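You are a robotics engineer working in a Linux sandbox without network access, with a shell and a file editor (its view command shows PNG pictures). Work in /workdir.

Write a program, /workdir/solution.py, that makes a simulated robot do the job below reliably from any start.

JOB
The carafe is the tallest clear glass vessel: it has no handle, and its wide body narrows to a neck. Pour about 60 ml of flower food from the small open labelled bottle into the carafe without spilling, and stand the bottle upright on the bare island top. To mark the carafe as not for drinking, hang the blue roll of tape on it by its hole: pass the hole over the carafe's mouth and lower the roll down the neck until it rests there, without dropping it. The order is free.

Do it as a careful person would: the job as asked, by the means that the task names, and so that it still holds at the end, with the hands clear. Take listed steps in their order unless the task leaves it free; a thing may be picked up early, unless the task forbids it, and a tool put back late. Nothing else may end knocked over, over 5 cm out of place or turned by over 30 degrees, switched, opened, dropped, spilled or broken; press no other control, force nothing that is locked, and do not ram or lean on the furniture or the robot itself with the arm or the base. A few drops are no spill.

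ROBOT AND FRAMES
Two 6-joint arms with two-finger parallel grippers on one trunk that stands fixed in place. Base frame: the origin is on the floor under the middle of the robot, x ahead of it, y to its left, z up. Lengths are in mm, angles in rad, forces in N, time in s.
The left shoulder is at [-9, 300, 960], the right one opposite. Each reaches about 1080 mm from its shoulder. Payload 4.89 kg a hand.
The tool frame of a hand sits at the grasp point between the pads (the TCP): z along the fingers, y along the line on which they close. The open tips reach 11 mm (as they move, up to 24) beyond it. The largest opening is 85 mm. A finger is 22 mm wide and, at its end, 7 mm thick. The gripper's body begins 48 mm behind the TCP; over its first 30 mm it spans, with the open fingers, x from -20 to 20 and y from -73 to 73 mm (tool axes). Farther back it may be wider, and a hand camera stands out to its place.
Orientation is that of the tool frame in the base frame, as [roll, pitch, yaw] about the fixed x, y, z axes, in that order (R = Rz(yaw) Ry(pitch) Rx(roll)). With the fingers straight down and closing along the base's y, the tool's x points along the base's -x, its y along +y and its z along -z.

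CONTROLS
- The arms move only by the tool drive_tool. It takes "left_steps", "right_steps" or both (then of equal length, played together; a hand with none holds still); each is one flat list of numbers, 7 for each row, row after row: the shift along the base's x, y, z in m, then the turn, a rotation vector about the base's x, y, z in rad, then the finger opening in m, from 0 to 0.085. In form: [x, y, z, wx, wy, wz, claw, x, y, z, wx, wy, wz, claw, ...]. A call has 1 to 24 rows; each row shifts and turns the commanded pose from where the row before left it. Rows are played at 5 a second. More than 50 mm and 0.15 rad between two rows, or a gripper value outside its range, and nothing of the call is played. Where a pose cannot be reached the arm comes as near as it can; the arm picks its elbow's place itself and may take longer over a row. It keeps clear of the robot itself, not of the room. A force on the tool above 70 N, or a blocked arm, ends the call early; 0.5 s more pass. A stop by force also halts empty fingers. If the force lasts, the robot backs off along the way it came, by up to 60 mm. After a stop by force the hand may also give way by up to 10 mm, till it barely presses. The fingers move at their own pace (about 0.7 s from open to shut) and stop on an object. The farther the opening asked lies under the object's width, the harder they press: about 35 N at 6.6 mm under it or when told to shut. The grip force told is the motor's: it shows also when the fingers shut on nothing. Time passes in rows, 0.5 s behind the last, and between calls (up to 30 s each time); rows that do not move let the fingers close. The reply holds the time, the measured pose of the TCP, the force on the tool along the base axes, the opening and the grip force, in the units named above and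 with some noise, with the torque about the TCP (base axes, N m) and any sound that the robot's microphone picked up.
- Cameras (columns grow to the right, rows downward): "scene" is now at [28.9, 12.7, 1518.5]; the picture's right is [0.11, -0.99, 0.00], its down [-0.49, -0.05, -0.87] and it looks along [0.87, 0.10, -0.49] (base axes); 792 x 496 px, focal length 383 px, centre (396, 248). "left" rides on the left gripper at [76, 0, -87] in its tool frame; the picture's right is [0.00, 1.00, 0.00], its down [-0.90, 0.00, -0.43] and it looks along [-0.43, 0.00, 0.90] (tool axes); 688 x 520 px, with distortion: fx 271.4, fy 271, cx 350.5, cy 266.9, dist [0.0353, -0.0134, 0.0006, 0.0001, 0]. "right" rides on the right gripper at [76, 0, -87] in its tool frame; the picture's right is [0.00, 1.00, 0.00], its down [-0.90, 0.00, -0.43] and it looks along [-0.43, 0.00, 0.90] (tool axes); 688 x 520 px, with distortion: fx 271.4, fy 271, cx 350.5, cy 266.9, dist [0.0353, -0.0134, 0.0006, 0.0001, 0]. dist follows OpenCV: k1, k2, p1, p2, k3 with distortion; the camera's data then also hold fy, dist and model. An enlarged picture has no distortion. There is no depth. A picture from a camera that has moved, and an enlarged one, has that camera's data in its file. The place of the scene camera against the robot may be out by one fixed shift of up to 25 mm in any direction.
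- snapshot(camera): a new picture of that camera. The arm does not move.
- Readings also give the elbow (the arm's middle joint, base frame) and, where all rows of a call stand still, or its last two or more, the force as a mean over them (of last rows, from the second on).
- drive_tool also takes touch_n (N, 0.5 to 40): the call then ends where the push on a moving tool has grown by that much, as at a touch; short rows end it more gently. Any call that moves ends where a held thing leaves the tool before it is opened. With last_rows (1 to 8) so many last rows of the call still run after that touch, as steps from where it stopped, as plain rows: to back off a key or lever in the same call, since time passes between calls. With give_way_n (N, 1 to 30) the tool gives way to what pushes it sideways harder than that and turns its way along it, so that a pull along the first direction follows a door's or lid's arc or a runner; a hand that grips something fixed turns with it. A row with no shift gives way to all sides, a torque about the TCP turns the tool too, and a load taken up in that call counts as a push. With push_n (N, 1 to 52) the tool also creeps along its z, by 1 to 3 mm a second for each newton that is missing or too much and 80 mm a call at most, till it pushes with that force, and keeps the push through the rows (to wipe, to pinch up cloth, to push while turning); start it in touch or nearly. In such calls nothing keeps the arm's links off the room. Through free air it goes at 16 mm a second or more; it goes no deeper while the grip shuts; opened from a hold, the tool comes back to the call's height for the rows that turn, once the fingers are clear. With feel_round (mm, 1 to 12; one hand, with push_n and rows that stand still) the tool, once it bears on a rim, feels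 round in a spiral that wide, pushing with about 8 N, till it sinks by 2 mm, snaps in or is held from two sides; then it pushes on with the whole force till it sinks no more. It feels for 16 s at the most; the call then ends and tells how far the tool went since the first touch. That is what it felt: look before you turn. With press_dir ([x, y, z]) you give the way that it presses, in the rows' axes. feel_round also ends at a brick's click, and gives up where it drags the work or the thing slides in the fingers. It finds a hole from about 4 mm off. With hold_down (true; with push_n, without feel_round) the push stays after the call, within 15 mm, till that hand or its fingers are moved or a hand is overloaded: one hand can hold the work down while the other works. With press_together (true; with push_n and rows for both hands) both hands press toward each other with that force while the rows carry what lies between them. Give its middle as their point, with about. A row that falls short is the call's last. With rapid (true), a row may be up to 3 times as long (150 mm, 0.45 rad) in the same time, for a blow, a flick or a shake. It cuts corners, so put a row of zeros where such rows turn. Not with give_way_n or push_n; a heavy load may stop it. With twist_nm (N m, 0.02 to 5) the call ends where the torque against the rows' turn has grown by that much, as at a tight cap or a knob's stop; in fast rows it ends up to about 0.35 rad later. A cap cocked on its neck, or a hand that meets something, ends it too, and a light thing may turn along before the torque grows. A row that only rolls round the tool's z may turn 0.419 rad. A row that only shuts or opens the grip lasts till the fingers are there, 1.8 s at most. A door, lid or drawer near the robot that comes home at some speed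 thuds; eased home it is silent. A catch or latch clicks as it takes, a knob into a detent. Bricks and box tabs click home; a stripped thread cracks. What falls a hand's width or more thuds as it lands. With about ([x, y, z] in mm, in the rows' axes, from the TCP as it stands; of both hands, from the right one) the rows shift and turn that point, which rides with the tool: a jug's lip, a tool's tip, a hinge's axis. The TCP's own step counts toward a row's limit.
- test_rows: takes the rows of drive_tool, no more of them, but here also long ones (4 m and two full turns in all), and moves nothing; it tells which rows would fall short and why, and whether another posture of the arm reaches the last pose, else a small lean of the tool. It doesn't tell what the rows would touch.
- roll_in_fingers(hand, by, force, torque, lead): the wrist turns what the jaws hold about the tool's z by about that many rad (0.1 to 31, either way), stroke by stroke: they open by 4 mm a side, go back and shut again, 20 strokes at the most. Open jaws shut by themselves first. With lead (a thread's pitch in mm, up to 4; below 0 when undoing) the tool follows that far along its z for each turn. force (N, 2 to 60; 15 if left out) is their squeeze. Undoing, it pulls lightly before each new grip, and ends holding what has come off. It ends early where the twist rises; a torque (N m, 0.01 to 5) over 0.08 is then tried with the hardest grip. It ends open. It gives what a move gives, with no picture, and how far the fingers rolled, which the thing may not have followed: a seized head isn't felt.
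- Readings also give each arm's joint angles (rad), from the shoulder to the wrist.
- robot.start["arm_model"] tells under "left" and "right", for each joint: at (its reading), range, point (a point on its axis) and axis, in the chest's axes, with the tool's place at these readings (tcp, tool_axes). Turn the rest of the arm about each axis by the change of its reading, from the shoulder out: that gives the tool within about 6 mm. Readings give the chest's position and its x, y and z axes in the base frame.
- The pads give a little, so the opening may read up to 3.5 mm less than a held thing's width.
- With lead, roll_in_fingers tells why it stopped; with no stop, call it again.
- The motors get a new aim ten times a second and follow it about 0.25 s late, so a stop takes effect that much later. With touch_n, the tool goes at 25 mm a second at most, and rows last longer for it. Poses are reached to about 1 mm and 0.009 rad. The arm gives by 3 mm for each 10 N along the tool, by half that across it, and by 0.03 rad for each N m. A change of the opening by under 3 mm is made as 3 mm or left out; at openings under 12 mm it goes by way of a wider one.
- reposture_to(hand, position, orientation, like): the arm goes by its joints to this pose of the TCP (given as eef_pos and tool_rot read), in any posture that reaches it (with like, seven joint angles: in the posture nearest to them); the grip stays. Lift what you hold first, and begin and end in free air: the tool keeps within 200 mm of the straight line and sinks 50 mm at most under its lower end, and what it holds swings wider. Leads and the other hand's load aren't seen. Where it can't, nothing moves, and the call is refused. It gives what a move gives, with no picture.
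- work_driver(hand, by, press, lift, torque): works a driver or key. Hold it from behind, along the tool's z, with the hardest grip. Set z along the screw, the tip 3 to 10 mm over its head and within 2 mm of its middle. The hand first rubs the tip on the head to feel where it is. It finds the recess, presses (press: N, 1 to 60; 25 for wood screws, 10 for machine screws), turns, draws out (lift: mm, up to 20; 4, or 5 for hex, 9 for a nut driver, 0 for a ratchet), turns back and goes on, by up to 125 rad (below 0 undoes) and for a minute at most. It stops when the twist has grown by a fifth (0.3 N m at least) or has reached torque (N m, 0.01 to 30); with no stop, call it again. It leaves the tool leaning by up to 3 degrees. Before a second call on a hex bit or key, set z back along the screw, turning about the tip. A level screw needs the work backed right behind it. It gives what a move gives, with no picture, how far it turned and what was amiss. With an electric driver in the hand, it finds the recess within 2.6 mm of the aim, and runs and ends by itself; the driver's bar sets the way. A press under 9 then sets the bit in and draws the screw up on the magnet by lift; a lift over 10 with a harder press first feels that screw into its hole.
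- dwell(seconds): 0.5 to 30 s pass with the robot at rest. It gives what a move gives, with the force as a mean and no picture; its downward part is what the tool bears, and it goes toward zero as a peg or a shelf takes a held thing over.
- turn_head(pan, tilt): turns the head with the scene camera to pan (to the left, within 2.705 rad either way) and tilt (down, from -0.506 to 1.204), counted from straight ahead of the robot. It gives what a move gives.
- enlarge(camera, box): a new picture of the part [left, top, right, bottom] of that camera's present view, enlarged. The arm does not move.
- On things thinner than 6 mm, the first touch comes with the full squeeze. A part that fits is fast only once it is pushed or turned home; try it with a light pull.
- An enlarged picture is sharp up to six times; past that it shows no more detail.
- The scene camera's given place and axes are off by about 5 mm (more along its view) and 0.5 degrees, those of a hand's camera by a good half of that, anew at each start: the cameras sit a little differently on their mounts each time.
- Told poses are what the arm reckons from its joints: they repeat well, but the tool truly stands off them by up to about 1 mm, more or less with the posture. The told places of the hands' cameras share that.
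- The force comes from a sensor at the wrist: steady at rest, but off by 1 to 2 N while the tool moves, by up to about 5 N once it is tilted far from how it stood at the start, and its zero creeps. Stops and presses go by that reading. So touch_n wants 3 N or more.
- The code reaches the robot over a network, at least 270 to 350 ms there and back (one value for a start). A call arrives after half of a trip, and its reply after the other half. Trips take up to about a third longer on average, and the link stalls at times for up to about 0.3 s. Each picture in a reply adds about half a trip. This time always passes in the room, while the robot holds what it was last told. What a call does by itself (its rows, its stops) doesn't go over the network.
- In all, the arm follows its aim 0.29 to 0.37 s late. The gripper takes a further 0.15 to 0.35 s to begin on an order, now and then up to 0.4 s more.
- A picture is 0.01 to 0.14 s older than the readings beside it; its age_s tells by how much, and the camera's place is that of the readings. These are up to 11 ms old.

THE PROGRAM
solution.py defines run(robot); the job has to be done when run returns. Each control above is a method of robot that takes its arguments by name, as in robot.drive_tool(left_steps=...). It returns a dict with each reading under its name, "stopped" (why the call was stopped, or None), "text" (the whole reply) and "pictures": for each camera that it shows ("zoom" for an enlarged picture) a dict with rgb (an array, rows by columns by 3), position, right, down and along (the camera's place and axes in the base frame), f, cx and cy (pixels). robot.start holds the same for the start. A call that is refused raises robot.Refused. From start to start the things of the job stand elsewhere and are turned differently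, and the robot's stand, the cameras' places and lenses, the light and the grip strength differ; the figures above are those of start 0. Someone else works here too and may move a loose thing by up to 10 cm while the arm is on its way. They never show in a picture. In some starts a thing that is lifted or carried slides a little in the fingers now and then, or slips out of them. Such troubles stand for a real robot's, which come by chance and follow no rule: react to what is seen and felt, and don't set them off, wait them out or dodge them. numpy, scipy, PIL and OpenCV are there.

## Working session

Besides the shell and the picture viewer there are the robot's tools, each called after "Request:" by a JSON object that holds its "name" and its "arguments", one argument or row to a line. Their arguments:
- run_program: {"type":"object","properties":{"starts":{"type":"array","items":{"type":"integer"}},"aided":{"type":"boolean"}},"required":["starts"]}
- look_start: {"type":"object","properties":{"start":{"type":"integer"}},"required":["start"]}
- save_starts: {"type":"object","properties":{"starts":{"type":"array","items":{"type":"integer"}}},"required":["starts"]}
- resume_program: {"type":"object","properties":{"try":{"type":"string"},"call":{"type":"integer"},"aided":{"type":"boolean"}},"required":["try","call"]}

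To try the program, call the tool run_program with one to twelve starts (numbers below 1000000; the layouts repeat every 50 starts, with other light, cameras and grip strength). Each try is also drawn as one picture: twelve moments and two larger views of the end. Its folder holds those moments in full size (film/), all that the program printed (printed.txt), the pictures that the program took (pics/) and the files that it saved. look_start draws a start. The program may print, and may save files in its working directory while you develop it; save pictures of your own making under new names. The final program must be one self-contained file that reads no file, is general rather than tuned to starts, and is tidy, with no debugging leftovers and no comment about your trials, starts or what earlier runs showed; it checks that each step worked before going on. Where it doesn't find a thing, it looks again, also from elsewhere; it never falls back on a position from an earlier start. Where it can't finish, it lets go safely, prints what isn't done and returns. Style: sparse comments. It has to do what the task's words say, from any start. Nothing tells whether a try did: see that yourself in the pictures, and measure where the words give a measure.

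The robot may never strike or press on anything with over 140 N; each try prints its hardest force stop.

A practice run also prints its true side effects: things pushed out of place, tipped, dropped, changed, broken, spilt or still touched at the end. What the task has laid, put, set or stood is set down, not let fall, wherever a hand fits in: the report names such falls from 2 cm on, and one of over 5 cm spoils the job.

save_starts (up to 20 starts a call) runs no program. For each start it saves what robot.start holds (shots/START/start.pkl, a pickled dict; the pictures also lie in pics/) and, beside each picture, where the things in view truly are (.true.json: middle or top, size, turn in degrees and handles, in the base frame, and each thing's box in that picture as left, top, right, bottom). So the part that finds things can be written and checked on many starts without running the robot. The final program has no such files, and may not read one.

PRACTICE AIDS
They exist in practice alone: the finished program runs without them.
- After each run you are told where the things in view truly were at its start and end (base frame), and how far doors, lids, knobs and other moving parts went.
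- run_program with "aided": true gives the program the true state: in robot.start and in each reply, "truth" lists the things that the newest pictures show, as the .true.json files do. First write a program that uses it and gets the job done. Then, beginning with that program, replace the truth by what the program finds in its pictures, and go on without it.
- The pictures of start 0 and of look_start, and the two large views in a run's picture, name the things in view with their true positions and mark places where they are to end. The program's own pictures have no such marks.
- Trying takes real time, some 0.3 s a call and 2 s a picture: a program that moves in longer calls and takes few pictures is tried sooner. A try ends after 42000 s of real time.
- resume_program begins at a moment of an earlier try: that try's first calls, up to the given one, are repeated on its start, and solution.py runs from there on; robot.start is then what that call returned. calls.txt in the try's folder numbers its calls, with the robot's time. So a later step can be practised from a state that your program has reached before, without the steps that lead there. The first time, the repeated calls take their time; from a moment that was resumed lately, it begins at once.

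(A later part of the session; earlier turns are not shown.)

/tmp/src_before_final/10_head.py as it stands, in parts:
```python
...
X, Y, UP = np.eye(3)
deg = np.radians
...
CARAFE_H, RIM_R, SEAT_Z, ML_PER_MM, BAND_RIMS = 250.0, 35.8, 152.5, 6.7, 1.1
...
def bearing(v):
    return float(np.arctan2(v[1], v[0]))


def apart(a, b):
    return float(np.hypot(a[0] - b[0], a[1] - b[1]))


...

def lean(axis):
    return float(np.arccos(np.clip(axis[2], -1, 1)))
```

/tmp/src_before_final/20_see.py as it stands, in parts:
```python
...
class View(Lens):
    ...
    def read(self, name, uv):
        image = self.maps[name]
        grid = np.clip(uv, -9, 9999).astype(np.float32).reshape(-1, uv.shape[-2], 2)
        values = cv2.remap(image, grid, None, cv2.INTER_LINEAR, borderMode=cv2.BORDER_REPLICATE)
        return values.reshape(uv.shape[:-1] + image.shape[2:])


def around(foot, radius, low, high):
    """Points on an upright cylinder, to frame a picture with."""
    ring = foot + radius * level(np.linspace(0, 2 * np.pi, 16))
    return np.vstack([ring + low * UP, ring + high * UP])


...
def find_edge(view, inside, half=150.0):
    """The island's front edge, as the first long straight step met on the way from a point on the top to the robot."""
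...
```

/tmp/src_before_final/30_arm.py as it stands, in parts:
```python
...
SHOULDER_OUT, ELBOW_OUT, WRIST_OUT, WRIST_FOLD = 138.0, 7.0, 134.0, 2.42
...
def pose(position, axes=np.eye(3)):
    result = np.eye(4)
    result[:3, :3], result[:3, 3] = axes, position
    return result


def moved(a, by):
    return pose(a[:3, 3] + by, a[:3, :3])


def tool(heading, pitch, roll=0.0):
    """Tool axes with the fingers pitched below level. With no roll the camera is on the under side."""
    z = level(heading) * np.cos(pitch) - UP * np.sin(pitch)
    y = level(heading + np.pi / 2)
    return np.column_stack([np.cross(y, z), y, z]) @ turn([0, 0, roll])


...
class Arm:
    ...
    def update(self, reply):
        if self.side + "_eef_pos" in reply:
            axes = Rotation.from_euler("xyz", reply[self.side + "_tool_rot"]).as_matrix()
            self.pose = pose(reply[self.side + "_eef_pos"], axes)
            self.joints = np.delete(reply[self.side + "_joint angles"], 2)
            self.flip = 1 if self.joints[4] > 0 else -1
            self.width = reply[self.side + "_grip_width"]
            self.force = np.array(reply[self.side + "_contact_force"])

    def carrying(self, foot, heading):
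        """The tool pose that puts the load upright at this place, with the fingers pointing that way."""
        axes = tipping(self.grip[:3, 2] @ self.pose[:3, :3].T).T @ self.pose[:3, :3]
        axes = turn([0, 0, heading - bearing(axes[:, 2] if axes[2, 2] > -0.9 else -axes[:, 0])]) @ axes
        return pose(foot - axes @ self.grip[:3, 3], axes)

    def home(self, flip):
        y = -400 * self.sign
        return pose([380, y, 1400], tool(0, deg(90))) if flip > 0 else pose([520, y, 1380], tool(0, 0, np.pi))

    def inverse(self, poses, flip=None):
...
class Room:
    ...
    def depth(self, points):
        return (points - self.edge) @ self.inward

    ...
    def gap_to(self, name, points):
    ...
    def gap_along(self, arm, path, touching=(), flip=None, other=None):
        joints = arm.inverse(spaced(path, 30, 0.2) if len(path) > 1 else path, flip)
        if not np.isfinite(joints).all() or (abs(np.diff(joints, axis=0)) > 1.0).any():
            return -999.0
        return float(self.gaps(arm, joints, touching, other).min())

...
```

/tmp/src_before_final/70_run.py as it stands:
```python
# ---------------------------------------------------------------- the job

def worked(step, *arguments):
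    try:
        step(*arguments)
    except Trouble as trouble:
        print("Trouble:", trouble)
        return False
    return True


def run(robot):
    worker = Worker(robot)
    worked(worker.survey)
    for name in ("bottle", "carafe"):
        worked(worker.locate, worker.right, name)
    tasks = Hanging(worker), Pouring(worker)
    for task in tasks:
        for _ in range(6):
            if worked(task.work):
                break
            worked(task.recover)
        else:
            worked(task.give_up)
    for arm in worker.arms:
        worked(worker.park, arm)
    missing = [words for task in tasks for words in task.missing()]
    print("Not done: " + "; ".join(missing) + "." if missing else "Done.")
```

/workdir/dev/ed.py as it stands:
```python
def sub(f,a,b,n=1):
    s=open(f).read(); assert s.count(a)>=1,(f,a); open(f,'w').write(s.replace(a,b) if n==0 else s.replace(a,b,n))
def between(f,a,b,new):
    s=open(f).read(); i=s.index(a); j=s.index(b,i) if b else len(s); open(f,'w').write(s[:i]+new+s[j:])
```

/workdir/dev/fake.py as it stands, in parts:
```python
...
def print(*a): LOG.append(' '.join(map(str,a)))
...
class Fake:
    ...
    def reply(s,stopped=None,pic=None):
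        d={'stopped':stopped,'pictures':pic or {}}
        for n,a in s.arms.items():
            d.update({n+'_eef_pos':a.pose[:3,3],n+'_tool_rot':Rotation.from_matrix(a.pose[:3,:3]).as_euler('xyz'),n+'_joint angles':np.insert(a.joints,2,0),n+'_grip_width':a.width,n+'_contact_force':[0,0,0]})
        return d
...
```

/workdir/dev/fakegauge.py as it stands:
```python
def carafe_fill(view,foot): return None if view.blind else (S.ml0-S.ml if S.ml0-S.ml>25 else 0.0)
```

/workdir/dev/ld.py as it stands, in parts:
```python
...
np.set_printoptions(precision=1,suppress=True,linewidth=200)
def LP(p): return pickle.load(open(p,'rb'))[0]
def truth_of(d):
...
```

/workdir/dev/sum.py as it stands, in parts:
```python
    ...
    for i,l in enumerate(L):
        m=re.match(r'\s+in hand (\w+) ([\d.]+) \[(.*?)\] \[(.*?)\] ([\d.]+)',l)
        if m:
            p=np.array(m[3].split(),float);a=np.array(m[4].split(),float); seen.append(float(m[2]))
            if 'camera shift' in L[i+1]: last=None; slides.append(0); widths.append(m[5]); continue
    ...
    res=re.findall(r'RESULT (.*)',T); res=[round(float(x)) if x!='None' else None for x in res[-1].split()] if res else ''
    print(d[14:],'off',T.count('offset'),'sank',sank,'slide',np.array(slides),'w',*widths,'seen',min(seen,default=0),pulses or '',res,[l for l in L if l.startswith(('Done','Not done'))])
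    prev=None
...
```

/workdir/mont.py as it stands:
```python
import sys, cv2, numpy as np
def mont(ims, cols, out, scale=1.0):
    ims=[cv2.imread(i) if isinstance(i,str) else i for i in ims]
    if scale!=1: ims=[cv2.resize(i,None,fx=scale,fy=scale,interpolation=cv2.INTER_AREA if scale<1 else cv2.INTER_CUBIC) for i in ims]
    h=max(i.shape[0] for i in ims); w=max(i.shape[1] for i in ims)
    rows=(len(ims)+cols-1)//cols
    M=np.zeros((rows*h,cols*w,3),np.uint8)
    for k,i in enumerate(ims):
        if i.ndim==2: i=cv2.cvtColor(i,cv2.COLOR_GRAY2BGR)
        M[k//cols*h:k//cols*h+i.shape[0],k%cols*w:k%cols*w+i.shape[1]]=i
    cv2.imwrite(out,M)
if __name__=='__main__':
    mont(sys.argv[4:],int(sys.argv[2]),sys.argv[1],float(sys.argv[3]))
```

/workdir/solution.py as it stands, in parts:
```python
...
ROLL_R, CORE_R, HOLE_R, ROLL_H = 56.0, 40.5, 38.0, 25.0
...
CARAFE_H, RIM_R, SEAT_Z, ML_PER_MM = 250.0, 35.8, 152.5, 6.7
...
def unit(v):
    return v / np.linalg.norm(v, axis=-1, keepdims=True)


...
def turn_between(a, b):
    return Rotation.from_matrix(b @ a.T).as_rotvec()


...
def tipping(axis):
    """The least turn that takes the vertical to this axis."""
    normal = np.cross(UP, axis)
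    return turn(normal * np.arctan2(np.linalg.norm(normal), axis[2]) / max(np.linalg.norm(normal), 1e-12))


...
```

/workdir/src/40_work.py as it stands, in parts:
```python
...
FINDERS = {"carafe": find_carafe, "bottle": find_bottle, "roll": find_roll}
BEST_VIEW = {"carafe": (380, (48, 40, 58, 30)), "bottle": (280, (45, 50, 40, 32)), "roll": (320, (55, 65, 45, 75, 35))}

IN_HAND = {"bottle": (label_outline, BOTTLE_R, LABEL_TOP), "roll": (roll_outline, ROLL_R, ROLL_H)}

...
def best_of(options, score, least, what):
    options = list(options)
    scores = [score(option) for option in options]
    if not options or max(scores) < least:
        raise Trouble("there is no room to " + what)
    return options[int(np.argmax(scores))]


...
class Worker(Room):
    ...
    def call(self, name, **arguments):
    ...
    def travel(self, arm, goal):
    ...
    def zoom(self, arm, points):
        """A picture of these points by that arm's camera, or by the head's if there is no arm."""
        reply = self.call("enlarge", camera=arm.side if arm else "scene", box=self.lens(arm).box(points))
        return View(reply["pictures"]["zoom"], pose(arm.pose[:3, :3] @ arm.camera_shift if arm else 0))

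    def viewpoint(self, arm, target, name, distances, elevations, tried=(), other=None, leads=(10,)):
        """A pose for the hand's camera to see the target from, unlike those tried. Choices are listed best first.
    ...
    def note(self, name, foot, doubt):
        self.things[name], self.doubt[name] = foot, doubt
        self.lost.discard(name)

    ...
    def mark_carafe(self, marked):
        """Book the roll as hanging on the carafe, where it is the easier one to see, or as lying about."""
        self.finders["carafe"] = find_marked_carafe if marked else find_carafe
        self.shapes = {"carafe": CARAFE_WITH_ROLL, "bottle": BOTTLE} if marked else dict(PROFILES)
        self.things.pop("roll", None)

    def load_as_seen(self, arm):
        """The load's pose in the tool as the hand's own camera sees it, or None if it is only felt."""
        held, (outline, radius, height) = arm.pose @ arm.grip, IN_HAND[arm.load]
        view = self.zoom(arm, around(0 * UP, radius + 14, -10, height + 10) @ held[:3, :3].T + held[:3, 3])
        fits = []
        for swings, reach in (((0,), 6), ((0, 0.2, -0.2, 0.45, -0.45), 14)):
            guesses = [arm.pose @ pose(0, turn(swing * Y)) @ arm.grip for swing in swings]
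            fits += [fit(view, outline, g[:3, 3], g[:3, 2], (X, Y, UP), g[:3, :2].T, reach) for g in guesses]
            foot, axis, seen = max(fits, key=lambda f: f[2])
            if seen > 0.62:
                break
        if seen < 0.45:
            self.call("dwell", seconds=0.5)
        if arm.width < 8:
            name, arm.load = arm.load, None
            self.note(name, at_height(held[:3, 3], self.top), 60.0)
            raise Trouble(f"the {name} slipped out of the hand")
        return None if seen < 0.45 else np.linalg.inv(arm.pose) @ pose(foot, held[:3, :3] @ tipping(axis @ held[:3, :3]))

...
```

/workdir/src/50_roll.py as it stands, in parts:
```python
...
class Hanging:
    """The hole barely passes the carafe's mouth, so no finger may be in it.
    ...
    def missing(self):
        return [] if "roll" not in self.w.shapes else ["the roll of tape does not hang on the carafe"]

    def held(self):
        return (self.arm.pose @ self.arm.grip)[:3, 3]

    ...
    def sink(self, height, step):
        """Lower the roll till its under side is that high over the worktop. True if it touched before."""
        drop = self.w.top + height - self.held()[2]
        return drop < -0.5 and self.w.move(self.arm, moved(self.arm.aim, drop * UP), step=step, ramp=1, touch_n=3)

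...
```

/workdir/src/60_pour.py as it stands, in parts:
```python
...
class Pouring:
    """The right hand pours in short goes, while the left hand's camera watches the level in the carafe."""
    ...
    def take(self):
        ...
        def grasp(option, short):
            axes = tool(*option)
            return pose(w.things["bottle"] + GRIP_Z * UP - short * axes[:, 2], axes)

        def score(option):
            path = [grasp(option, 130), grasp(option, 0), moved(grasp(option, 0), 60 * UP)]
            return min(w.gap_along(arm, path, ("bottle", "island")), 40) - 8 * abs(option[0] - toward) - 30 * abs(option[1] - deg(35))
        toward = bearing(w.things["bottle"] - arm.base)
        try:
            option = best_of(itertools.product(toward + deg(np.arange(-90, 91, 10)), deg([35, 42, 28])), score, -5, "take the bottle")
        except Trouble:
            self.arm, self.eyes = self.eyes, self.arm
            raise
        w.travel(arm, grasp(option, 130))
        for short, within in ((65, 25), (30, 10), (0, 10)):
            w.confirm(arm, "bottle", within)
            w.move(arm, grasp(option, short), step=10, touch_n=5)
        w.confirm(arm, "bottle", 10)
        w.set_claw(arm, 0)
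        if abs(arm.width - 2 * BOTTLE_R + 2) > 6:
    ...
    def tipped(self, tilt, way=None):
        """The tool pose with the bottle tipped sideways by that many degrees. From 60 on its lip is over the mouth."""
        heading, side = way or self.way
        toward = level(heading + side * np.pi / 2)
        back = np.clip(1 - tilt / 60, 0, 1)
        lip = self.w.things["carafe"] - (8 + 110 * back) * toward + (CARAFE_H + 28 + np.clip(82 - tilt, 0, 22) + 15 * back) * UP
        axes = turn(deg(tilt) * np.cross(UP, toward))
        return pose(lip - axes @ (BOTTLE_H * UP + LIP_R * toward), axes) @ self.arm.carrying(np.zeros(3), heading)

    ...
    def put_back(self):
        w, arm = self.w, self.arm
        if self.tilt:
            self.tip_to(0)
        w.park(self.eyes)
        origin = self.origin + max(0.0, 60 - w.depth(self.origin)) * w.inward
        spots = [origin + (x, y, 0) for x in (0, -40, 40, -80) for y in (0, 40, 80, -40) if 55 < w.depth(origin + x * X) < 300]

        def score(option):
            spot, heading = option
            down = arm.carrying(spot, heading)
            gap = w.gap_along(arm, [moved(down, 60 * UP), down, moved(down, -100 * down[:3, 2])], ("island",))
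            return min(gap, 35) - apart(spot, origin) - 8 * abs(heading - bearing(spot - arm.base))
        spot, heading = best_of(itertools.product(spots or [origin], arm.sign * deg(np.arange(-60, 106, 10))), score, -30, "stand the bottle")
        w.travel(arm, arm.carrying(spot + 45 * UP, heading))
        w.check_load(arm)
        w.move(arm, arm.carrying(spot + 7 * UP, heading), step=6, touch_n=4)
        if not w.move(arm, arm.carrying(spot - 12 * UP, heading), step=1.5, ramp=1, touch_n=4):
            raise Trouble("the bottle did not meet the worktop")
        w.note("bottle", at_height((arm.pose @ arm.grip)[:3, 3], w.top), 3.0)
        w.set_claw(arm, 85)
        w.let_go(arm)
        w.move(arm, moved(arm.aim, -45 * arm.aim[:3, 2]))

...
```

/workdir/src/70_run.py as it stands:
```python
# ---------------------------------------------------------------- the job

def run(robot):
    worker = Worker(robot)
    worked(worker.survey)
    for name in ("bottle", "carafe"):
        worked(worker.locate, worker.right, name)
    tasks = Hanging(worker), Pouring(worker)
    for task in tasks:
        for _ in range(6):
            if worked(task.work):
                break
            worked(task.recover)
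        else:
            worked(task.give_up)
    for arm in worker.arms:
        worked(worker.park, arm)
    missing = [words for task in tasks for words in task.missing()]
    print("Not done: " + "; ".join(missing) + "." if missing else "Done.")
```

```bash
cd /workdir && cat > /tmp/t.py <<'EOF'
exec(open('/workdir/dev/ld.py').read())
import warnings; warnings.simplefilter('ignore')
st=pickle.load(open(f'/workdir/shots/0/start.pkl','rb'))
class R: start=st; Refused=Exception
for b,c in (([868.7,-150.4,900],[747.7,-159.3,900]),([912,-17.6,900],[813,-50.8,900]),([850,-100,900],[737,-100,900])):
    w=Worker(R); w.edge=np.array([650.,0,900]); w.mark_carafe(True)
    w.note('bottle',np.array(b,float),4); w.note('carafe',np.array(c,float),2)
    for a in w.arms:
        a.joints=a.inverse(a.home(1),1)[0]; a.flip=1
    for arm in w.arms:
        toward=bearing(w.things['bottle']-arm.base)
        print(arm.side,np.degrees(toward))
        for pitch in (20,28,35,42,50):
            row=[]
            for h in np.arange(-120,121,10):
                axes=tool(toward+deg(h),deg(pitch)); g=lambda s:pose(w.things['bottle']+65*UP-s*axes[:,2],axes)
                row.append(w.gap_along(arm,[g(130),g(0),moved(g(0),60*UP)],('bottle','island')))
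            print(pitch,' '.join('%3d'%max(r,-99) for r in row))
EOF
python3 /tmp/t.py
```

```text
left -35.196447227006324
20 -99 -99 -99 -99 -99 -99  -1 -36 -40 -46 -47 -34 -24 -43 -46 -46 -46 -46 -99 -99 -99 -99 -99 -99 -99
28 -99 -99 -99 -99 -99 -99   6   0  -9 -17 -21 -21 -26 -44 -46 -46 -46 -46 -99 -99 -99 -99 -99 -99 -99
35 -99 -99 -99 -99 -99 -99 -99  -1 -10 -16 -21 -21 -27 -44 -46 -46 -46 -46 -99 -99 -99 -99 -99 -99 -99
42 -99 -99 -99 -99 -99 -99 -99  -2 -10 -16 -21 -21 -28 -44 -46 -46 -46 -46 -99 -99 -99 -99 -99 -99 -99
50 -99 -99 -99 -99 -99 -99 -99 -99 -11 -16 -21 -21 -28 -43 -46 -46 -46 -99 -99 -99 -99 -99 -99 -99 -99
right 18.437074273806264
20 -99 -99 -99 -99 -93 -90 -68 -32 -46 -46 -46 -46 -46 -46 -34 -21 -21 -20 -13  -4   4 -99 -99 -99 -99
28 -99 -99 -99 -99 -58 -54 -50 -32 -46 -46 -46 -46 -46 -46 -35 -21 -21 -20 -13  -5   3 -99 -99 -99 -99
35 -99 -99 -99 -99 -52 -52 -50 -33 -46 -46 -46 -46 -46 -46 -36 -21 -21 -20 -13  -6   3 -99 -99 -99 -99
42 -99 -99 -99 -99 -52 -52 -52 -33 -46 -46 -46 -46 -46 -46 -35 -21 -21 -20 -14  -7   1 -99 -99 -99 -99
50 -99 -99 -99 -99 -52 -52 -35 -33 -46 -46 -46 -46 -46 -46 -36 -21 -21 -19 -13  -8   0 -99 -99 -99 -99
left -27.18571334094048
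20 -99 -99 -99 -99 -99 -99  -4 -34 -48 -45 -46 -32 -22 -35 -46 -46 -46 -46 -63 -99 -99 -99 -99 -99 -99
28 -99 -99 -99 -99 -99 -99  -4 -10 -17 -19 -21 -21 -22 -38 -46 -46 -46 -46 -46 -99 -99 -99 -99 -99 -99
35 -99 -99 -99 -99 -99 -99  -4 -11 -18 -21 -21 -21 -24 -40 -46 -46 -46 -46 -46 -99 -99 -99 -99 -99 -99
42 -99 -99 -99 -99 -99 -99  -5 -11 -18 -21 -21 -21 -27 -42 -46 -46 -46 -46 -46 -99 -99 -99 -99 -99 -99
50 -99 -99 -99 -99 -99 -99 -20 -13 -18 -21 -21 -21 -29 -43 -46 -46 -46 -46 -46 -99 -99 -99 -99 -99 -99
right 25.281387914218467
20 -99 -99 -99 -99 -99 -88 -64 -33 -39 -46 -46 -46 -46 -46 -46 -45 -42 -33 -21 -18 -99 -99 -99 -99 -99
28 -99 -99 -99 -99 -99 -53 -38 -25 -42 -46 -46 -46 -46 -46 -46 -36 -21 -21 -21 -18 -99 -99 -99 -99 -99
35 -99 -99 -99 -99 -99 -50 -37 -28 -44 -46 -46 -46 -46 -46 -46 -39 -23 -21 -21 -20 -99 -99 -99 -99 -99
42 -99 -99 -99 -99 -99 -50 -38 -31 -46 -46 -46 -46 -46 -46 -46 -41 -26 -21 -21 -99 -99 -99 -99 -99 -99
50 -99 -99 -99 -99 -99 -99 -26 -33 -46 -46 -46 -46 -46 -46 -46 -41 -28 -21 -21 -99 -99 -99 -99 -99 -99
left -33.35402575151678
20 -99 -99 -99 -99 -99   2  -3 -26 -38 -39 -21 -21 -38 -46 -46 -46 -46 -46 -64 -88 -99 -99 -99 -99 -99
28 -99 -99 -99 -99 -99   2  -4 -12 -18 -21 -21 -22 -40 -46 -46 -46 -46 -46 -46 -53 -99 -99 -99 -99 -99
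35 -99 -99 -99 -99 -99 -20  -4 -13 -18 -21 -21 -25 -41 -46 -46 -46 -46 -46 -46 -51 -99 -99 -99 -99 -99
42 -99 -99 -99 -99 -99 -99  -6 -15 -19 -21 -21 -26 -42 -46 -46 -46 -46 -46 -46 -99 -99 -99 -99 -99 -99
50 -99 -99 -99 -99 -99 -99  -8 -16 -20 -21 -21 -27 -42 -46 -46 -46 -46 -46 -46 -99 -99 -99 -99 -99 -99
right 22.051062719076725
20 -99 -99 -99 -99 -93 -90 -68 -46 -46 -46 -46 -46 -46 -40 -22 -21 -21 -18 -13  -3   2 -99 -99 -99 -99
28 -99 -99 -99 -99 -58 -54 -39 -46 -46 -46 -46 -46 -46 -42 -25 -21 -21 -18 -14  -5   1 -99 -99 -99 -99
35 -99 -99 -99 -99 -52 -52 -39 -46 -46 -46 -46 -46 -46 -43 -27 -21 -21 -19 -15  -5   0 -99 -99 -99 -99
42 -99 -99 -99 -99 -52 -52 -39 -46 -46 -46 -46 -46 -46 -44 -28 -21 -21 -20 -16  -7   0 -99 -99 -99 -99
50 -99 -99 -99 -99 -52 -43 -35 -46 -46 -46 -46 -46 -46 -44 -29 -21 -21 -21 -17  -9  -1 -99 -99 -99 -99
```

```bash
cd /workdir && python3 - <<'EOF'
exec(open('dev/ed.py').read())
f='src/60_pour.py'
between(f,'''        def score(option):
            path = [grasp(option, 130)''','''        except Trouble:
            self.arm''','''        def score(option):
            path = [grasp(option, 130), grasp(option, 0), moved(grasp(option, 0), 60 * UP)]
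            gap = w.gap_along(arm, path, ("bottle", "island"))
            return min(gap, 40) - 50 * (gap < 0) - 8 * abs(option[0] - toward) - 30 * abs(option[1] - deg(35))
        toward = bearing(w.things["bottle"] - arm.base)
        options = itertools.product(toward + deg(np.arange(-90, 91, 10)), deg([35, 42, 28]))
        try:
            option = best_of(options, score, -25, "take the bottle")
''')
sub(f,'''        lip = self.w.things["carafe"] - (8 + 110 * back) * toward + (CARAFE_H + 28 + np.clip(82 - tilt, 0, 22) + 15 * back) * UP
''','''        height = CARAFE_H + 28 + np.clip(82 - tilt, 0, 22) + 15 * back
        lip = self.w.things["carafe"] - (8 + 110 * back) * toward + height * UP
''')
between(f,'        spots = [origin','        w.travel(arm, arm.carrying(spot + 45','''        spots = [origin + (x, y, 0) for x in (0, -40, 40, -80) for y in (0, 40, 80, -40)]
        spots = [spot for spot in spots if 55 < w.depth(spot) < 300] or [origin]

        def score(option):
            spot, heading = option
            down = arm.carrying(spot, heading)
            gap = w.gap_along(arm, [moved(down, 60 * UP), down, moved(down, -100 * down[:3, 2])], ("island",))
            return min(gap, 35) - 50 * (gap < 0) - apart(spot, origin) - 8 * abs(heading - bearing(spot - arm.base))
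        options = itertools.product(spots, arm.sign * deg(np.arange(-60, 111, 10)))
        spot, heading = best_of(options, score, -110, "stand the bottle")
''')
EOF
python3 dev/fake.py 104 105 2;  python3 dev/fake.py 132 133 2; python3 dev/fake.py 92 93 2
```

```text
good 1 of 1
132 FAIL t 202 cpu 2 ml 0  worst 34 left bottle at 60 ['EVENT bottle 29', 'there is no room to take the bottle', 'EVENT blind 76', 'there is no room to take the bottle', 'Not done: only about 0 ml of flower food are in the carafe.']
good 0 of 1
good 1 of 1
```

```bash
cd /workdir && python3 - <<'EOF'
exec(open('dev/ed.py').read())
f='src/60_pour.py'
sub(f,'''            return min(gap, 35) - 50 * (gap < 0) - apart(spot, origin) - 8 * abs(heading - bearing(spot - arm.base))
''','''            twist = abs(heading - bearing(spot - arm.base))
            return min(gap, 35) - 200 * (gap < -6) - apart(spot, origin) - 8 * twist
''')
sub(f,'score, -110, "stand','score, -150, "stand')
EOF
awk 'length>120{print FILENAME":"FNR": "$0}' src/*.py
```

```text
src/20_see.py:103:         lines.append((a + share * (b - a), np.tile(unit(b - a), (count, 1)), np.tile(-sign * out, (count, 1)), name, kind))
src/20_see.py:221:     """The best fit from these guesses and the region's middle. Its range is left free, as the camera's place is not exact."""
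src/25_gauge.py:2:     """The picture unrolled over a vessel's near wall (or its far wall, for a radius below zero), a row for each height."""
src/30_arm.py:118:         balls += [(self.base + ELBOW_OUT * across + upper + k * fore, 62 if k == 0 else 52) for k in np.linspace(0, 1, 6)]
src/30_arm.py:126:         body = [(0, 0, z, 46) for z in (-262, -215, -170, -125)] + [(0, 0, -85, 38), (82, 0, -100, 25), (55, 0, -118, 24)]
src/30_arm.py:213:         """A piece of a route, its cost and its least gap. A load goes straight; an empty hand tries going by its joints."""
src/30_arm.py:240:             shifts = (70 * UP, rise, back, back + rise, back + 100 * UP, -90 * end[:3, 2], 100 * Y + 70 * UP, -100 * Y + 70 * UP)
src/40_work.py:66:             rows = [(*(b[:3, 3] - a[:3, 3]) / 1000, *turn_between(a[:3, :3], b[:3, :3])) for a, b in zip([start, *part], part)]
src/40_work.py:115:             self.call("reposture_to", hand=arm.side, position=goal[:3, 3].tolist(), like=np.insert(after, 2, 0).tolist(),
src/40_work.py:137:         for (i, distance), (j, elevation), k in itertools.product(enumerate(distances), enumerate(elevations), range(-6, 7)):
src/40_work.py:173:             self.edge, self.inward = find_edge(view, max(self.things.values(), key=lambda p: p[0]), 300) or (self.edge, X)
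src/40_work.py:202:             self.travel(eyes, self.viewpoint(eyes, target, name, distance + 100 * (attempt > 0) + np.array([0, 70]), elevations, tried))
src/40_work.py:239:         return None if seen < 0.45 else np.linalg.inv(arm.pose) @ pose(foot, held[:3, :3] @ tipping(axis @ held[:3, :3]))
src/50_roll.py:40:             free = min((w.gap_to(name, spot + 12 * UP) for name in ("carafe", "bottle") if name in w.things), default=999)
src/50_roll.py:116:         """Bring the roll over the carafe and the other hand's camera over both. Gives the heading and the rim as seen."""
src/50_roll.py:151:         view = w.zoom(self.eyes, around(w.things["carafe"], 65, held[2] - w.top, max(held[2] - w.top + ROLL_H, CARAFE_H)))
src/50_roll.py:182:             if not (self.sink(CARAFE_H - 6, 1.0) or self.sink(CARAFE_H - ROLL_H - 4, 2.0) or self.sink(SEAT_Z + 9, 4.0)):
```

```bash
cd /workdir && python3 - <<'EOF'
exec(open('dev/ed.py').read())
f='src/20_see.py'
sub(f,'''        lines.append((a + share * (b - a), np.tile(unit(b - a), (count, 1)), np.tile(-sign * out, (count, 1)), name, kind))
''','''        tangents, higher = np.tile(unit(b - a), (count, 1)), np.tile(-sign * out, (count, 1))
        lines.append((a + share * (b - a), tangents, higher, name, kind))
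''')
sub(f,'''"""The best fit from these guesses and the region's middle. Its range is left free, as the camera's place is not exact."""''',
 '''"""The best fit from these guesses and the region's middle. Its range is left free, as no camera is exact."""''')
f='src/25_gauge.py'
sub(f,'''"""The picture unrolled over a vessel's near wall (or its far wall, for a radius below zero), a row for each height."""''',
 '''"""The picture unrolled over a vessel's near wall (the far one for a radius below zero), a row for each height."""''')
f='src/30_arm.py'
sub(f,'''        balls += [(self.base + ELBOW_OUT * across + upper + k * fore, 62 if k == 0 else 52) for k in np.linspace(0, 1, 6)]
''','''        balls += [(self.base + ELBOW_OUT * across + upper + k * fore, 52 if k else 62) for k in np.linspace(0, 1, 6)]
''')
sub(f,'''        body = [(0, 0, z, 46) for z in (-262, -215, -170, -125)] + [(0, 0, -85, 38), (82, 0, -100, 25), (55, 0, -118, 24)]
''','''        body = [(0, 0, z, 46) for z in (-262, -215, -170, -125)]
        body += [(0, 0, -85, 38), (82, 0, -100, 25), (55, 0, -118, 24)]
''')
sub(f,'''"""A piece of a route, its cost and its least gap. A load goes straight; an empty hand tries going by its joints."""''',
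 '''"""A piece of a route, its cost and its least gap. A load goes straight; an empty hand may go by joints."""''')
sub(f,'''            shifts = (70 * UP, rise, back, back + rise, back + 100 * UP, -90 * end[:3, 2], 100 * Y + 70 * UP, -100 * Y + 70 * UP)
''','''            shifts = (70 * UP, rise, back, back + rise, back + 100 * UP, -90 * end[:3, 2],
                      100 * Y + 70 * UP, -100 * Y + 70 * UP)
''')
f='src/40_work.py'
sub(f,'''            rows = [(*(b[:3, 3] - a[:3, 3]) / 1000, *turn_between(a[:3, :3], b[:3, :3])) for a, b in zip([start, *part], part)]
''','''            rows = [(*(b[:3, 3] - a[:3, 3]) / 1000, *turn_between(a[:3, :3], b[:3, :3]))
                    for a, b in zip([start, *part], part)]
''')
sub(f,'''            self.call("reposture_to", hand=arm.side, position=goal[:3, 3].tolist(), like=np.insert(after, 2, 0).tolist(),
                      orientation=Rotation.from_matrix(goal[:3, :3]).as_euler("xyz").tolist())
''','''            self.call("reposture_to", hand=arm.side, position=goal[:3, 3].tolist(),
                      orientation=Rotation.from_matrix(goal[:3, :3]).as_euler("xyz").tolist(),
                      like=np.insert(after, 2, 0).tolist())
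''')
sub(f,'''        for (i, distance), (j, elevation), k in itertools.product(enumerate(distances), enumerate(elevations), range(-6, 7)):
''','''        choices = itertools.product(enumerate(distances), enumerate(elevations), range(-6, 7))
        for (i, distance), (j, elevation), k in choices:
''')
sub(f,'''            self.edge, self.inward = find_edge(view, max(self.things.values(), key=lambda p: p[0]), 300) or (self.edge, X)
''','''            farthest = max(self.things.values(), key=lambda p: p[0])
            self.edge, self.inward = find_edge(view, farthest, 300) or (self.edge, X)
''')
sub(f,'''            self.travel(eyes, self.viewpoint(eyes, target, name, distance + 100 * (attempt > 0) + np.array([0, 70]), elevations, tried))
''','''            distances = distance + 100 * (attempt > 0) + np.array([0, 70])
            self.travel(eyes, self.viewpoint(eyes, target, name, distances, elevations, tried))
''')
sub(f,'''        return None if seen < 0.45 else np.linalg.inv(arm.pose) @ pose(foot, held[:3, :3] @ tipping(axis @ held[:3, :3]))
''','''        if seen < 0.45:
            return None
        return np.linalg.inv(arm.pose) @ pose(foot, held[:3, :3] @ tipping(axis @ held[:3, :3]))
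''')
sub(f,'''BEST_VIEW = {"carafe": (380, (48, 40, 58, 30)), "bottle": (280, (45, 50, 40, 32)), "roll": (320, (55, 65, 45, 75, 35))}

''','''BEST_VIEW = {"carafe": (380, (48, 40, 58, 30)), "bottle": (280, (45, 50, 40, 32)), "roll": (320, (55, 65, 45, 75, 35))}
''')
f='src/50_roll.py'
sub(f,'''            free = min((w.gap_to(name, spot + 12 * UP) for name in ("carafe", "bottle") if name in w.things), default=999)
''','''            free = min((w.gap_to(name, spot + 12 * UP) for name in w.things if name != "roll"), default=999)
''')
sub(f,'''"""Bring the roll over the carafe and the other hand's camera over both. Gives the heading and the rim as seen."""''',
 '''"""Bring the roll beside the carafe's mouth and the other hand's camera over it. Gives heading and rim."""''')
sub(f,'''        view = w.zoom(self.eyes, around(w.things["carafe"], 65, held[2] - w.top, max(held[2] - w.top + ROLL_H, CARAFE_H)))
''','''        height = held[2] - w.top
        view = w.zoom(self.eyes, around(w.things["carafe"], 65, height, max(height + ROLL_H, CARAFE_H)))
''')
sub(f,'''            if not (self.sink(CARAFE_H - 6, 1.0) or self.sink(CARAFE_H - ROLL_H - 4, 2.0) or self.sink(SEAT_Z + 9, 4.0)):
                self.sink(SEAT_Z - 8, 1.0)
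''','''            for height, step in ((CARAFE_H - 6, 1), (CARAFE_H - ROLL_H - 4, 2), (SEAT_Z + 9, 4), (SEAT_Z - 8, 1)):
                if self.sink(height, step):
                    break
''')
EOF
awk 'length>120{print FILENAME":"FNR": "$0}' src/*.py; ./build.sh; python3 -m pyflakes solution.py 2>&1 | head; python3 - <<'EOF'
import re,collections
s=open('/workdir/solution.py').read()
names=set(re.findall(r'^\s*def (\w+)',s,re.M))|set(re.findall(r'\b[A-Z][A-Z_]{2,}\b',s))|set(re.findall(r'self\.(\w+)',s))
print([n for n in names if len(re.findall(r'\b'+n+r'\b',s))<2])
EOF
```

```text
1394 solution.py
python3.13: No module named pyflakes
['force', 'INTER_LINEAR', 'BORDER_REPLICATE', 'run', 'lean']
```

```bash
cd /workdir && python3 - <<'EOF'
exec(open('dev/ed.py').read())
between('src/10_head.py','def lean(axis):',None,'')
sub('src/30_arm.py','''            self.force = np.array(reply[self.side + "_contact_force"])
''','')
sub('dev/ld.py','def LP(p)','def lean(axis): return float(np.arccos(np.clip(axis[2], -1, 1)))\ndef LP(p)')
sub('src/70_run.py','''    print("Not done: " + "; ".join(missing) + "." if missing else "Done.")
''','''    if missing:
        print("Not done: " + "; ".join(missing) + ".")
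    else:
        print(f"Done: the roll hangs on the carafe, which holds about {pouring.poured:.0f} ml.")
''')
sub('src/70_run.py','''    tasks = Hanging(worker), Pouring(worker)
    for task in tasks:
''','''    hanging, pouring = Hanging(worker), Pouring(worker)
    for task in (hanging, pouring):
''')
sub('src/70_run.py','''    missing = [words for task in tasks for words in task.missing()]
''','''    missing = hanging.missing() + pouring.missing()
''')
open('dev/harness.py','a').write('''
def _wrap(owner, name, show):
    inner = getattr(owner, name) if owner else globals()[name]
    def outer(*a, **k):
        result = inner(*a, **k)
        text = show(result, *a)
        if text: print(text)
        return result
    setattr(owner, name, outer) if owner else globals().__setitem__(name, outer)
_wrap(None, "carafe_fill", lambda r, *a: f"   level {r}")
_wrap(None, "bottle_fill", lambda r, *a: f"   fill {r}")
_wrap(Worker, "load_as_seen", lambda r, w, arm: f"   in hand {arm.load} " + ("unseen" if r is None else f"{r[:3, 3]} {np.degrees(r[:3, 2])} {arm.width}"))
_wrap(Worker, "hold", lambda r, w, arm, *a: f"   camera shift {arm.camera_shift}")
_wrap(Hanging, "offset", lambda r, *a: f"   offset {r}")
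_wrap(Hanging, "sink", lambda r, h, *a: r and f"   sank to {h.held()[2] - h.w.top:.1f}")
_wrap(Pouring, "gauge_carafe", lambda r, p, e: f"PULSE {p.fill} {p.steepest:.2f} {r or -1:.1f} expected {e:.1f}")
''')
sub('dev/sum.py',r"in hand (\w+) ([\d.]+) \[(.*?)\] \[(.*?)\] ([\d.]+)",r"in hand (\w+)() \[(.*?)\] \[(.*?)\] ([\d.]+)")
sub('dev/sum.py',"seen.append(float(m[2]))","pass")
sub('dev/sum.py',"'seen',min(seen,default=0)","'unseen',T.count('unseen'),'levels',T.count('   level'),'fill',[x[:5] for x in re.findall(r'   fill (\\S+)',T)]")
EOF
tail -c 200 src/10_head.py | cat -A | tail -5; ./build.sh dev/harness.py; python3 dev/fake.py 0 4
```

```text
"""The least turn that takes the vertical to this axis."""$
    normal = np.cross(UP, axis)$
    return turn(normal * np.arctan2(np.linalg.norm(normal), axis[2]) / max(np.linalg.norm(normal), 1e-12))$
$
$
1442 solution.py
good 4 of 4
```

Request:
{"name": "run_program", "arguments": {
  "starts": [21,35,37,38,39,50,52,53,54,57,58,62]
}}

```text
start 21: the program ran to its end; ended at 243 s after 116 calls; force stops 0; side effects: none; picture: runs/026_start21/film.png
truly, at the start (base frame, mm): bottle of flower food middle [760.0, -143.0, 974.0], turned 124.0 degrees; carafe middle [680.0, -21.0, 1025.0], turned 170.0 degrees; island top top [1010.0, 200.0, 900.0], turned -90.0 degrees; masking tape middle [755.0, 222.0, 912.0], turned -90.0 degrees
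truly, at the end (base frame, mm): bottle of flower food middle [757.0, -142.0, 974.0], turned 102.0 degrees; carafe middle [680.0, -21.0, 1025.0], turned 170.0 degrees; island top top [1010.0, 200.0, 900.0], turned -90.0 degrees; masking tape middle [680.0, -21.0, 1065.0], turned 179.0 degrees
truly, parts that move: kitchen scale tare button slides from 0 (shut) to 2 (open) mm: -0 at the start, -0 to -0 on the way, -0 at the end; top left island unit drawer slides from 0 (shut) to 475 (open) mm: 0 at the start, 0 to 0 on the way, 0 at the end; second left island unit drawer slides from 0 (shut) to 475 (open) mm: 0 at the start, 0 to 0 on the way, 0 at the end; left vase cupboard door turns from 0 (shut) to 108 (open) degrees: 0 at the start, 0 to 0 on the way, 0 at the end

start 35: the program ran to its end; ended at 255 s after 116 calls; force stops 0; side effects: none; picture: runs/026_start35/film.png
truly, at the start (base frame, mm): bottle of flower food middle [774.0, -361.0, 974.0], turned -167.0 degrees; carafe middle [617.0, -192.0, 1025.0], turned 147.0 degrees; island top top [1010.0, 200.0, 900.0], turned -90.0 degrees; masking tape middle [654.0, 144.0, 912.0], turned -155.0 degrees
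truly, at the end (base frame, mm): bottle of flower food middle [774.0, -360.0, 974.0], turned -171.0 degrees; carafe middle [617.0, -192.0, 1025.0], turned 147.0 degrees; island top top [1010.0, 200.0, 900.0], turned -90.0 degrees; masking tape middle [617.0, -192.0, 1065.0], turned 165.0 degrees
truly, parts that move: top left island unit drawer slides from 0 (shut) to 475 (open) mm: 0 at the start, 0 to 0 on the way, 0 at the end; kitchen scale tare button slides from 0 (shut) to 2 (open) mm: -0 at the start, -0 to -0 on the way, -0 at the end; second left island unit drawer slides from 0 (shut) to 475 (open) mm: 0 at the start, 0 to 0 on the way, 0 at the end; left vase cupboard door turns from 0 (shut) to 108 (open) degrees: 0 at the start, 0 to 0 on the way, 0 at the end

start 37: the program ran to its end; ended at 236 s after 110 calls; force stops 0; side effects: none; picture: runs/026_start37/film.png
truly, at the start (base frame, mm): bottle of flower food middle [832.0, -263.0, 974.0], turned 2.0 degrees; carafe middle [805.0, -52.0, 1025.0], turned 33.0 degrees; island top top [1060.0, 200.0, 900.0], turned -90.0 degrees; masking tape middle [673.0, 163.0, 912.0], turned -132.0 degrees
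truly, at the end (base frame, mm): bottle of flower food middle [832.0, -263.0, 974.0], turned -1.0 degrees; carafe middle [805.0, -52.0, 1025.0], turned 33.0 degrees; island top top [1060.0, 200.0, 900.0], turned -90.0 degrees; masking tape middle [805.0, -52.0, 1065.0], turned -153.0 degrees
truly, parts that move: top left island unit drawer slides from 0 (shut) to 475 (open) mm: 0 at the start, 0 to 0 on the way, 0 at the end; kitchen scale tare button slides from 0 (shut) to 2 (open) mm: -0 at the start, -0 to -0 on the way, -0 at the end; second left island unit drawer slides from 0 (shut) to 475 (open) mm: 0 at the start, 0 to 0 on the way, 0 at the end; left vase cupboard door turns from 0 (shut) to 108 (open) degrees: 0 at the start, 0 to 0 on the way, 0 at the end

start 38: the program ran to its end; ended at 245 s after 111 calls; force stops 0; side effects: none; picture: runs/026_start38/film.png
truly, at the start (base frame, mm): bottle of flower food middle [603.0, -320.0, 974.0], turned -104.0 degrees; carafe middle [641.0, -43.0, 1025.0], turned 142.0 degrees; island top top [1010.0, 200.0, 900.0], turned -90.0 degrees; masking tape middle [666.0, 148.0, 912.0], turned 52.0 degrees
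truly, at the end (base frame, mm): bottle of flower food middle [604.0, -321.0, 974.0], turned -106.0 degrees; carafe middle [641.0, -43.0, 1025.0], turned 142.0 degrees; island top top [1010.0, 200.0, 900.0], turned -90.0 degrees; masking tape middle [641.0, -43.0, 1065.0], turned 22.0 degrees
truly, parts that move: top left island unit drawer slides from 0 (shut) to 475 (open) mm: 0 at the start, 0 to 0 on the way, 0 at the end; kitchen scale tare button slides from 0 (shut) to 2 (open) mm: -0 at the start, -0 to -0 on the way, -0 at the end; second left island unit drawer slides from 0 (shut) to 475 (open) mm: 0 at the start, 0 to 0 on the way, 0 at the end; left vase cupboard door turns from 0 (shut) to 108 (open) degrees: 0 at the start, 0 to 0 on the way, 0 at the end

start 39: the program ran to its end; ended at 241 s after 113 calls; force stops 0; side effects: none; picture: runs/026_start39/film.png
truly, at the start (base frame, mm): bottle of flower food middle [803.0, -229.0, 974.0], turned -65.0 degrees; carafe middle [725.0, 63.0, 1025.0], turned 80.0 degrees; island top top [1060.0, 250.0, 900.0], turned -90.0 degrees; masking tape middle [769.0, 221.0, 912.0], turned 30.0 degrees
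truly, at the end (base frame, mm): bottle of flower food middle [803.0, -229.0, 974.0], turned -68.0 degrees; carafe middle [725.0, 63.0, 1025.0], turned 80.0 degrees; island top top [1060.0, 250.0, 900.0], turned -90.0 degrees; masking tape middle [725.0, 63.0, 1065.0], turned 14.0 degrees
truly, parts that move: top left island unit drawer slides from 0 (shut) to 475 (open) mm: 0 at the start, 0 to 0 on the way, 0 at the end; kitchen scale tare button slides from 0 (shut) to 2 (open) mm: -0 at the start, -0 to -0 on the way, -0 at the end; second left island unit drawer slides from 0 (shut) to 475 (open) mm: 0 at the start, 0 to 0 on the way, 0 at the end; left vase cupboard door turns from 0 (shut) to 108 (open) degrees: 0 at the start, 0 to 0 on the way, 0 at the end

start 50: the program ran to its end; ended at 254 s after 124 calls; force stops 0; side effects: none; picture: runs/026_start50/film.png
truly, at the start (base frame, mm): bottle of flower food middle [775.0, -363.0, 974.0], turned 138.0 degrees; carafe middle [713.0, -127.0, 1025.0], turned -1.0 degrees; island top top [1060.0, 150.0, 900.0], turned -90.0 degrees; masking tape middle [763.0, 125.0, 912.0], turned 167.0 degrees
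truly, at the end (base frame, mm): bottle of flower food middle [775.0, -362.0, 974.0], turned 134.0 degrees; carafe middle [713.0, -127.0, 1025.0], turned -1.0 degrees; island top top [1060.0, 150.0, 900.0], turned -90.0 degrees; masking tape middle [713.0, -127.0, 1065.0], turned 140.0 degrees
truly, parts that move: top left island unit drawer slides from 0 (shut) to 475 (open) mm: 0 at the start, 0 to 0 on the way, 0 at the end; kitchen scale tare button slides from 0 (shut) to 2 (open) mm: -0 at the start, -0 to -0 on the way, -0 at the end; second left island unit drawer slides from 0 (shut) to 475 (open) mm: 0 at the start, 0 to 0 on the way, 0 at the end; left vase cupboard door turns from 0 (shut) to 108 (open) degrees: 0 at the start, 0 to 0 on the way, 0 at the end

start 52: the program ran to its end; ended at 241 s after 116 calls; force stops 0; side effects: none; picture: runs/026_start52/film.png
truly, at the start (base frame, mm): bottle of flower food middle [609.0, -109.0, 974.0], turned 35.0 degrees; carafe middle [793.0, -22.0, 1025.0], turned 110.0 degrees; island top top [1010.0, 150.0, 900.0], turned -90.0 degrees; masking tape middle [619.0, 92.0, 912.0], turned -115.0 degrees
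truly, at the end (base frame, mm): bottle of flower food middle [608.0, -108.0, 974.0], turned 36.0 degrees; carafe middle [793.0, -22.0, 1025.0], turned 110.0 degrees; island top top [1010.0, 150.0, 900.0], turned -90.0 degrees; masking tape middle [793.0, -22.0, 1065.0], turned -132.0 degrees
truly, parts that move: top left island unit drawer slides from 0 (shut) to 475 (open) mm: 0 at the start, 0 to 0 on the way, 0 at the end; kitchen scale tare button slides from 0 (shut) to 2 (open) mm: -0 at the start, -0 to -0 on the way, -0 at the end; second left island unit drawer slides from 0 (shut) to 475 (open) mm: 0 at the start, 0 to 0 on the way, 0 at the end

start 53: the program ran to its end; ended at 250 s after 121 calls; force stops 0; side effects: none; picture: runs/026_start53/film.png
truly, at the start (base frame, mm): bottle of flower food middle [592.0, -113.0, 974.0], turned 111.0 degrees; carafe middle [660.0, 41.0, 1025.0], turned -9.0 degrees; island top top [1010.0, 200.0, 900.0], turned -90.0 degrees; masking tape middle [753.0, 260.0, 912.0], turned 2.0 degrees
truly, at the end (base frame, mm): bottle of flower food middle [609.0, -112.0, 974.0], turned 111.0 degrees; carafe middle [660.0, 41.0, 1025.0], turned -9.0 degrees; island top top [1010.0, 200.0, 900.0], turned -90.0 degrees; masking tape middle [660.0, 41.0, 1065.0], turned -75.0 degrees
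truly, parts that move: kitchen scale tare button slides from 0 (shut) to 2 (open) mm: -0 at the start, -0 to -0 on the way, -0 at the end; top left island unit drawer slides from 0 (shut) to 475 (open) mm: 0 at the start, 0 to 0 on the way, 0 at the end; second left island unit drawer slides from 0 (shut) to 475 (open) mm: 0 at the start, 0 to 0 on the way, 0 at the end

start 54: the program ran to its end; ended at 228 s after 113 calls; force stops 0; side effects: none; picture: runs/026_start54/film.png
truly, at the start (base frame, mm): bottle of flower food middle [715.0, -81.0, 974.0], turned -120.0 degrees; carafe middle [712.0, 85.0, 1025.0], turned 76.0 degrees; island top top [1110.0, 250.0, 900.0], turned -90.0 degrees; masking tape middle [785.0, 319.0, 912.0], turned -172.0 degrees
truly, at the end (base frame, mm): bottle of flower food middle [714.0, -80.0, 974.0], turned -118.0 degrees; carafe middle [712.0, 85.0, 1025.0], turned 76.0 degrees; island top top [1110.0, 250.0, 900.0], turned -90.0 degrees; masking tape middle [712.0, 85.0, 1066.0], turned 167.0 degrees
truly, parts that move: kitchen scale tare button slides from 0 (shut) to 2 (open) mm: -0 at the start, -0 to -0 on the way, -0 at the end; top left island unit drawer slides from 0 (shut) to 475 (open) mm: 0 at the start, 0 to 0 on the way, 0 at the end; second left island unit drawer slides from 0 (shut) to 475 (open) mm: 0 at the start, 0 to 0 on the way, 0 at the end

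start 57: the program ran to its end; ended at 241 s after 116 calls; force stops 0; side effects: none; picture: runs/026_start57/film.png
truly, at the start (base frame, mm): bottle of flower food middle [706.0, -181.0, 974.0], turned -128.0 degrees; carafe middle [692.0, -69.0, 1025.0], turned 77.0 degrees; island top top [1010.0, 200.0, 900.0], turned -90.0 degrees; masking tape middle [737.0, 144.0, 912.0], turned 32.0 degrees
truly, at the end (base frame, mm): bottle of flower food middle [708.0, -181.0, 974.0], turned -159.0 degrees; carafe middle [692.0, -69.0, 1025.0], turned 77.0 degrees; island top top [1010.0, 200.0, 900.0], turned -90.0 degrees; masking tape middle [692.0, -69.0, 1065.0], turned 3.0 degrees
truly, parts that move: top left island unit drawer slides from 0 (shut) to 475 (open) mm: 0 at the start, 0 to 0 on the way, 0 at the end; kitchen scale tare button slides from 0 (shut) to 2 (open) mm: -0 at the start, -0 to -0 on the way, -0 at the end; second left island unit drawer slides from 0 (shut) to 475 (open) mm: 0 at the start, 0 to 0 on the way, 0 at the end; left vase cupboard door turns from 0 (shut) to 108 (open) degrees: 0 at the start, 0 to 0 on the way, 0 at the end

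start 58: the program ran to its end; ended at 244 s after 111 calls; force stops 0; side effects: none; picture: runs/026_start58/film.png
truly, at the start (base frame, mm): bottle of flower food middle [664.0, -62.0, 974.0], turned -177.0 degrees; carafe middle [799.0, 21.0, 1025.0], turned 151.0 degrees; island top top [1060.0, 200.0, 900.0], turned -90.0 degrees; masking tape middle [646.0, 40.0, 912.0], turned 1.0 degrees
truly, at the end (base frame, mm): bottle of flower food middle [664.0, -62.0, 974.0], turned -178.0 degrees; carafe middle [799.0, 21.0, 1025.0], turned 150.0 degrees; island top top [1060.0, 200.0, 900.0], turned -90.0 degrees; masking tape middle [799.0, 21.0, 1065.0], turned -101.0 degrees
truly, parts that move: top left island unit drawer slides from 0 (shut) to 475 (open) mm: 0 at the start, 0 to 0 on the way, 0 at the end; left vase cupboard door turns from 0 (shut) to 108 (open) degrees: 0 at the start, 0 to 0 on the way, 0 at the end

start 62: the program ran to its end; ended at 252 s after 119 calls; force stops 0; side effects: none; picture: runs/026_start62/film.png
truly, at the start (base frame, mm): bottle of flower food middle [925.0, -62.0, 974.0], turned 47.0 degrees; carafe middle [777.0, -62.0, 1025.0], turned 10.0 degrees; island top top [1110.0, 150.0, 900.0], turned -90.0 degrees; masking tape middle [810.0, 253.0, 912.0], turned -118.0 degrees
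truly, at the end (base frame, mm): bottle of flower food middle [923.0, -61.0, 974.0], turned 57.0 degrees; carafe middle [777.0, -62.0, 1025.0], turned 10.0 degrees; island top top [1110.0, 150.0, 900.0], turned -90.0 degrees; masking tape middle [777.0, -62.0, 1065.0], turned -135.0 degrees
truly, parts that move: top left island unit drawer slides from 0 (shut) to 475 (open) mm: 0 at the start, 0 to 0 on the way, 0 at the end; second left island unit drawer slides from 0 (shut) to 475 (open) mm: 0 at the start, 0 to 0 on the way, 0 at the end; left vase cupboard door turns from 0 (shut) to 108 (open) degrees: 0 at the start, 0 to 0 on the way, 0 at the end
```

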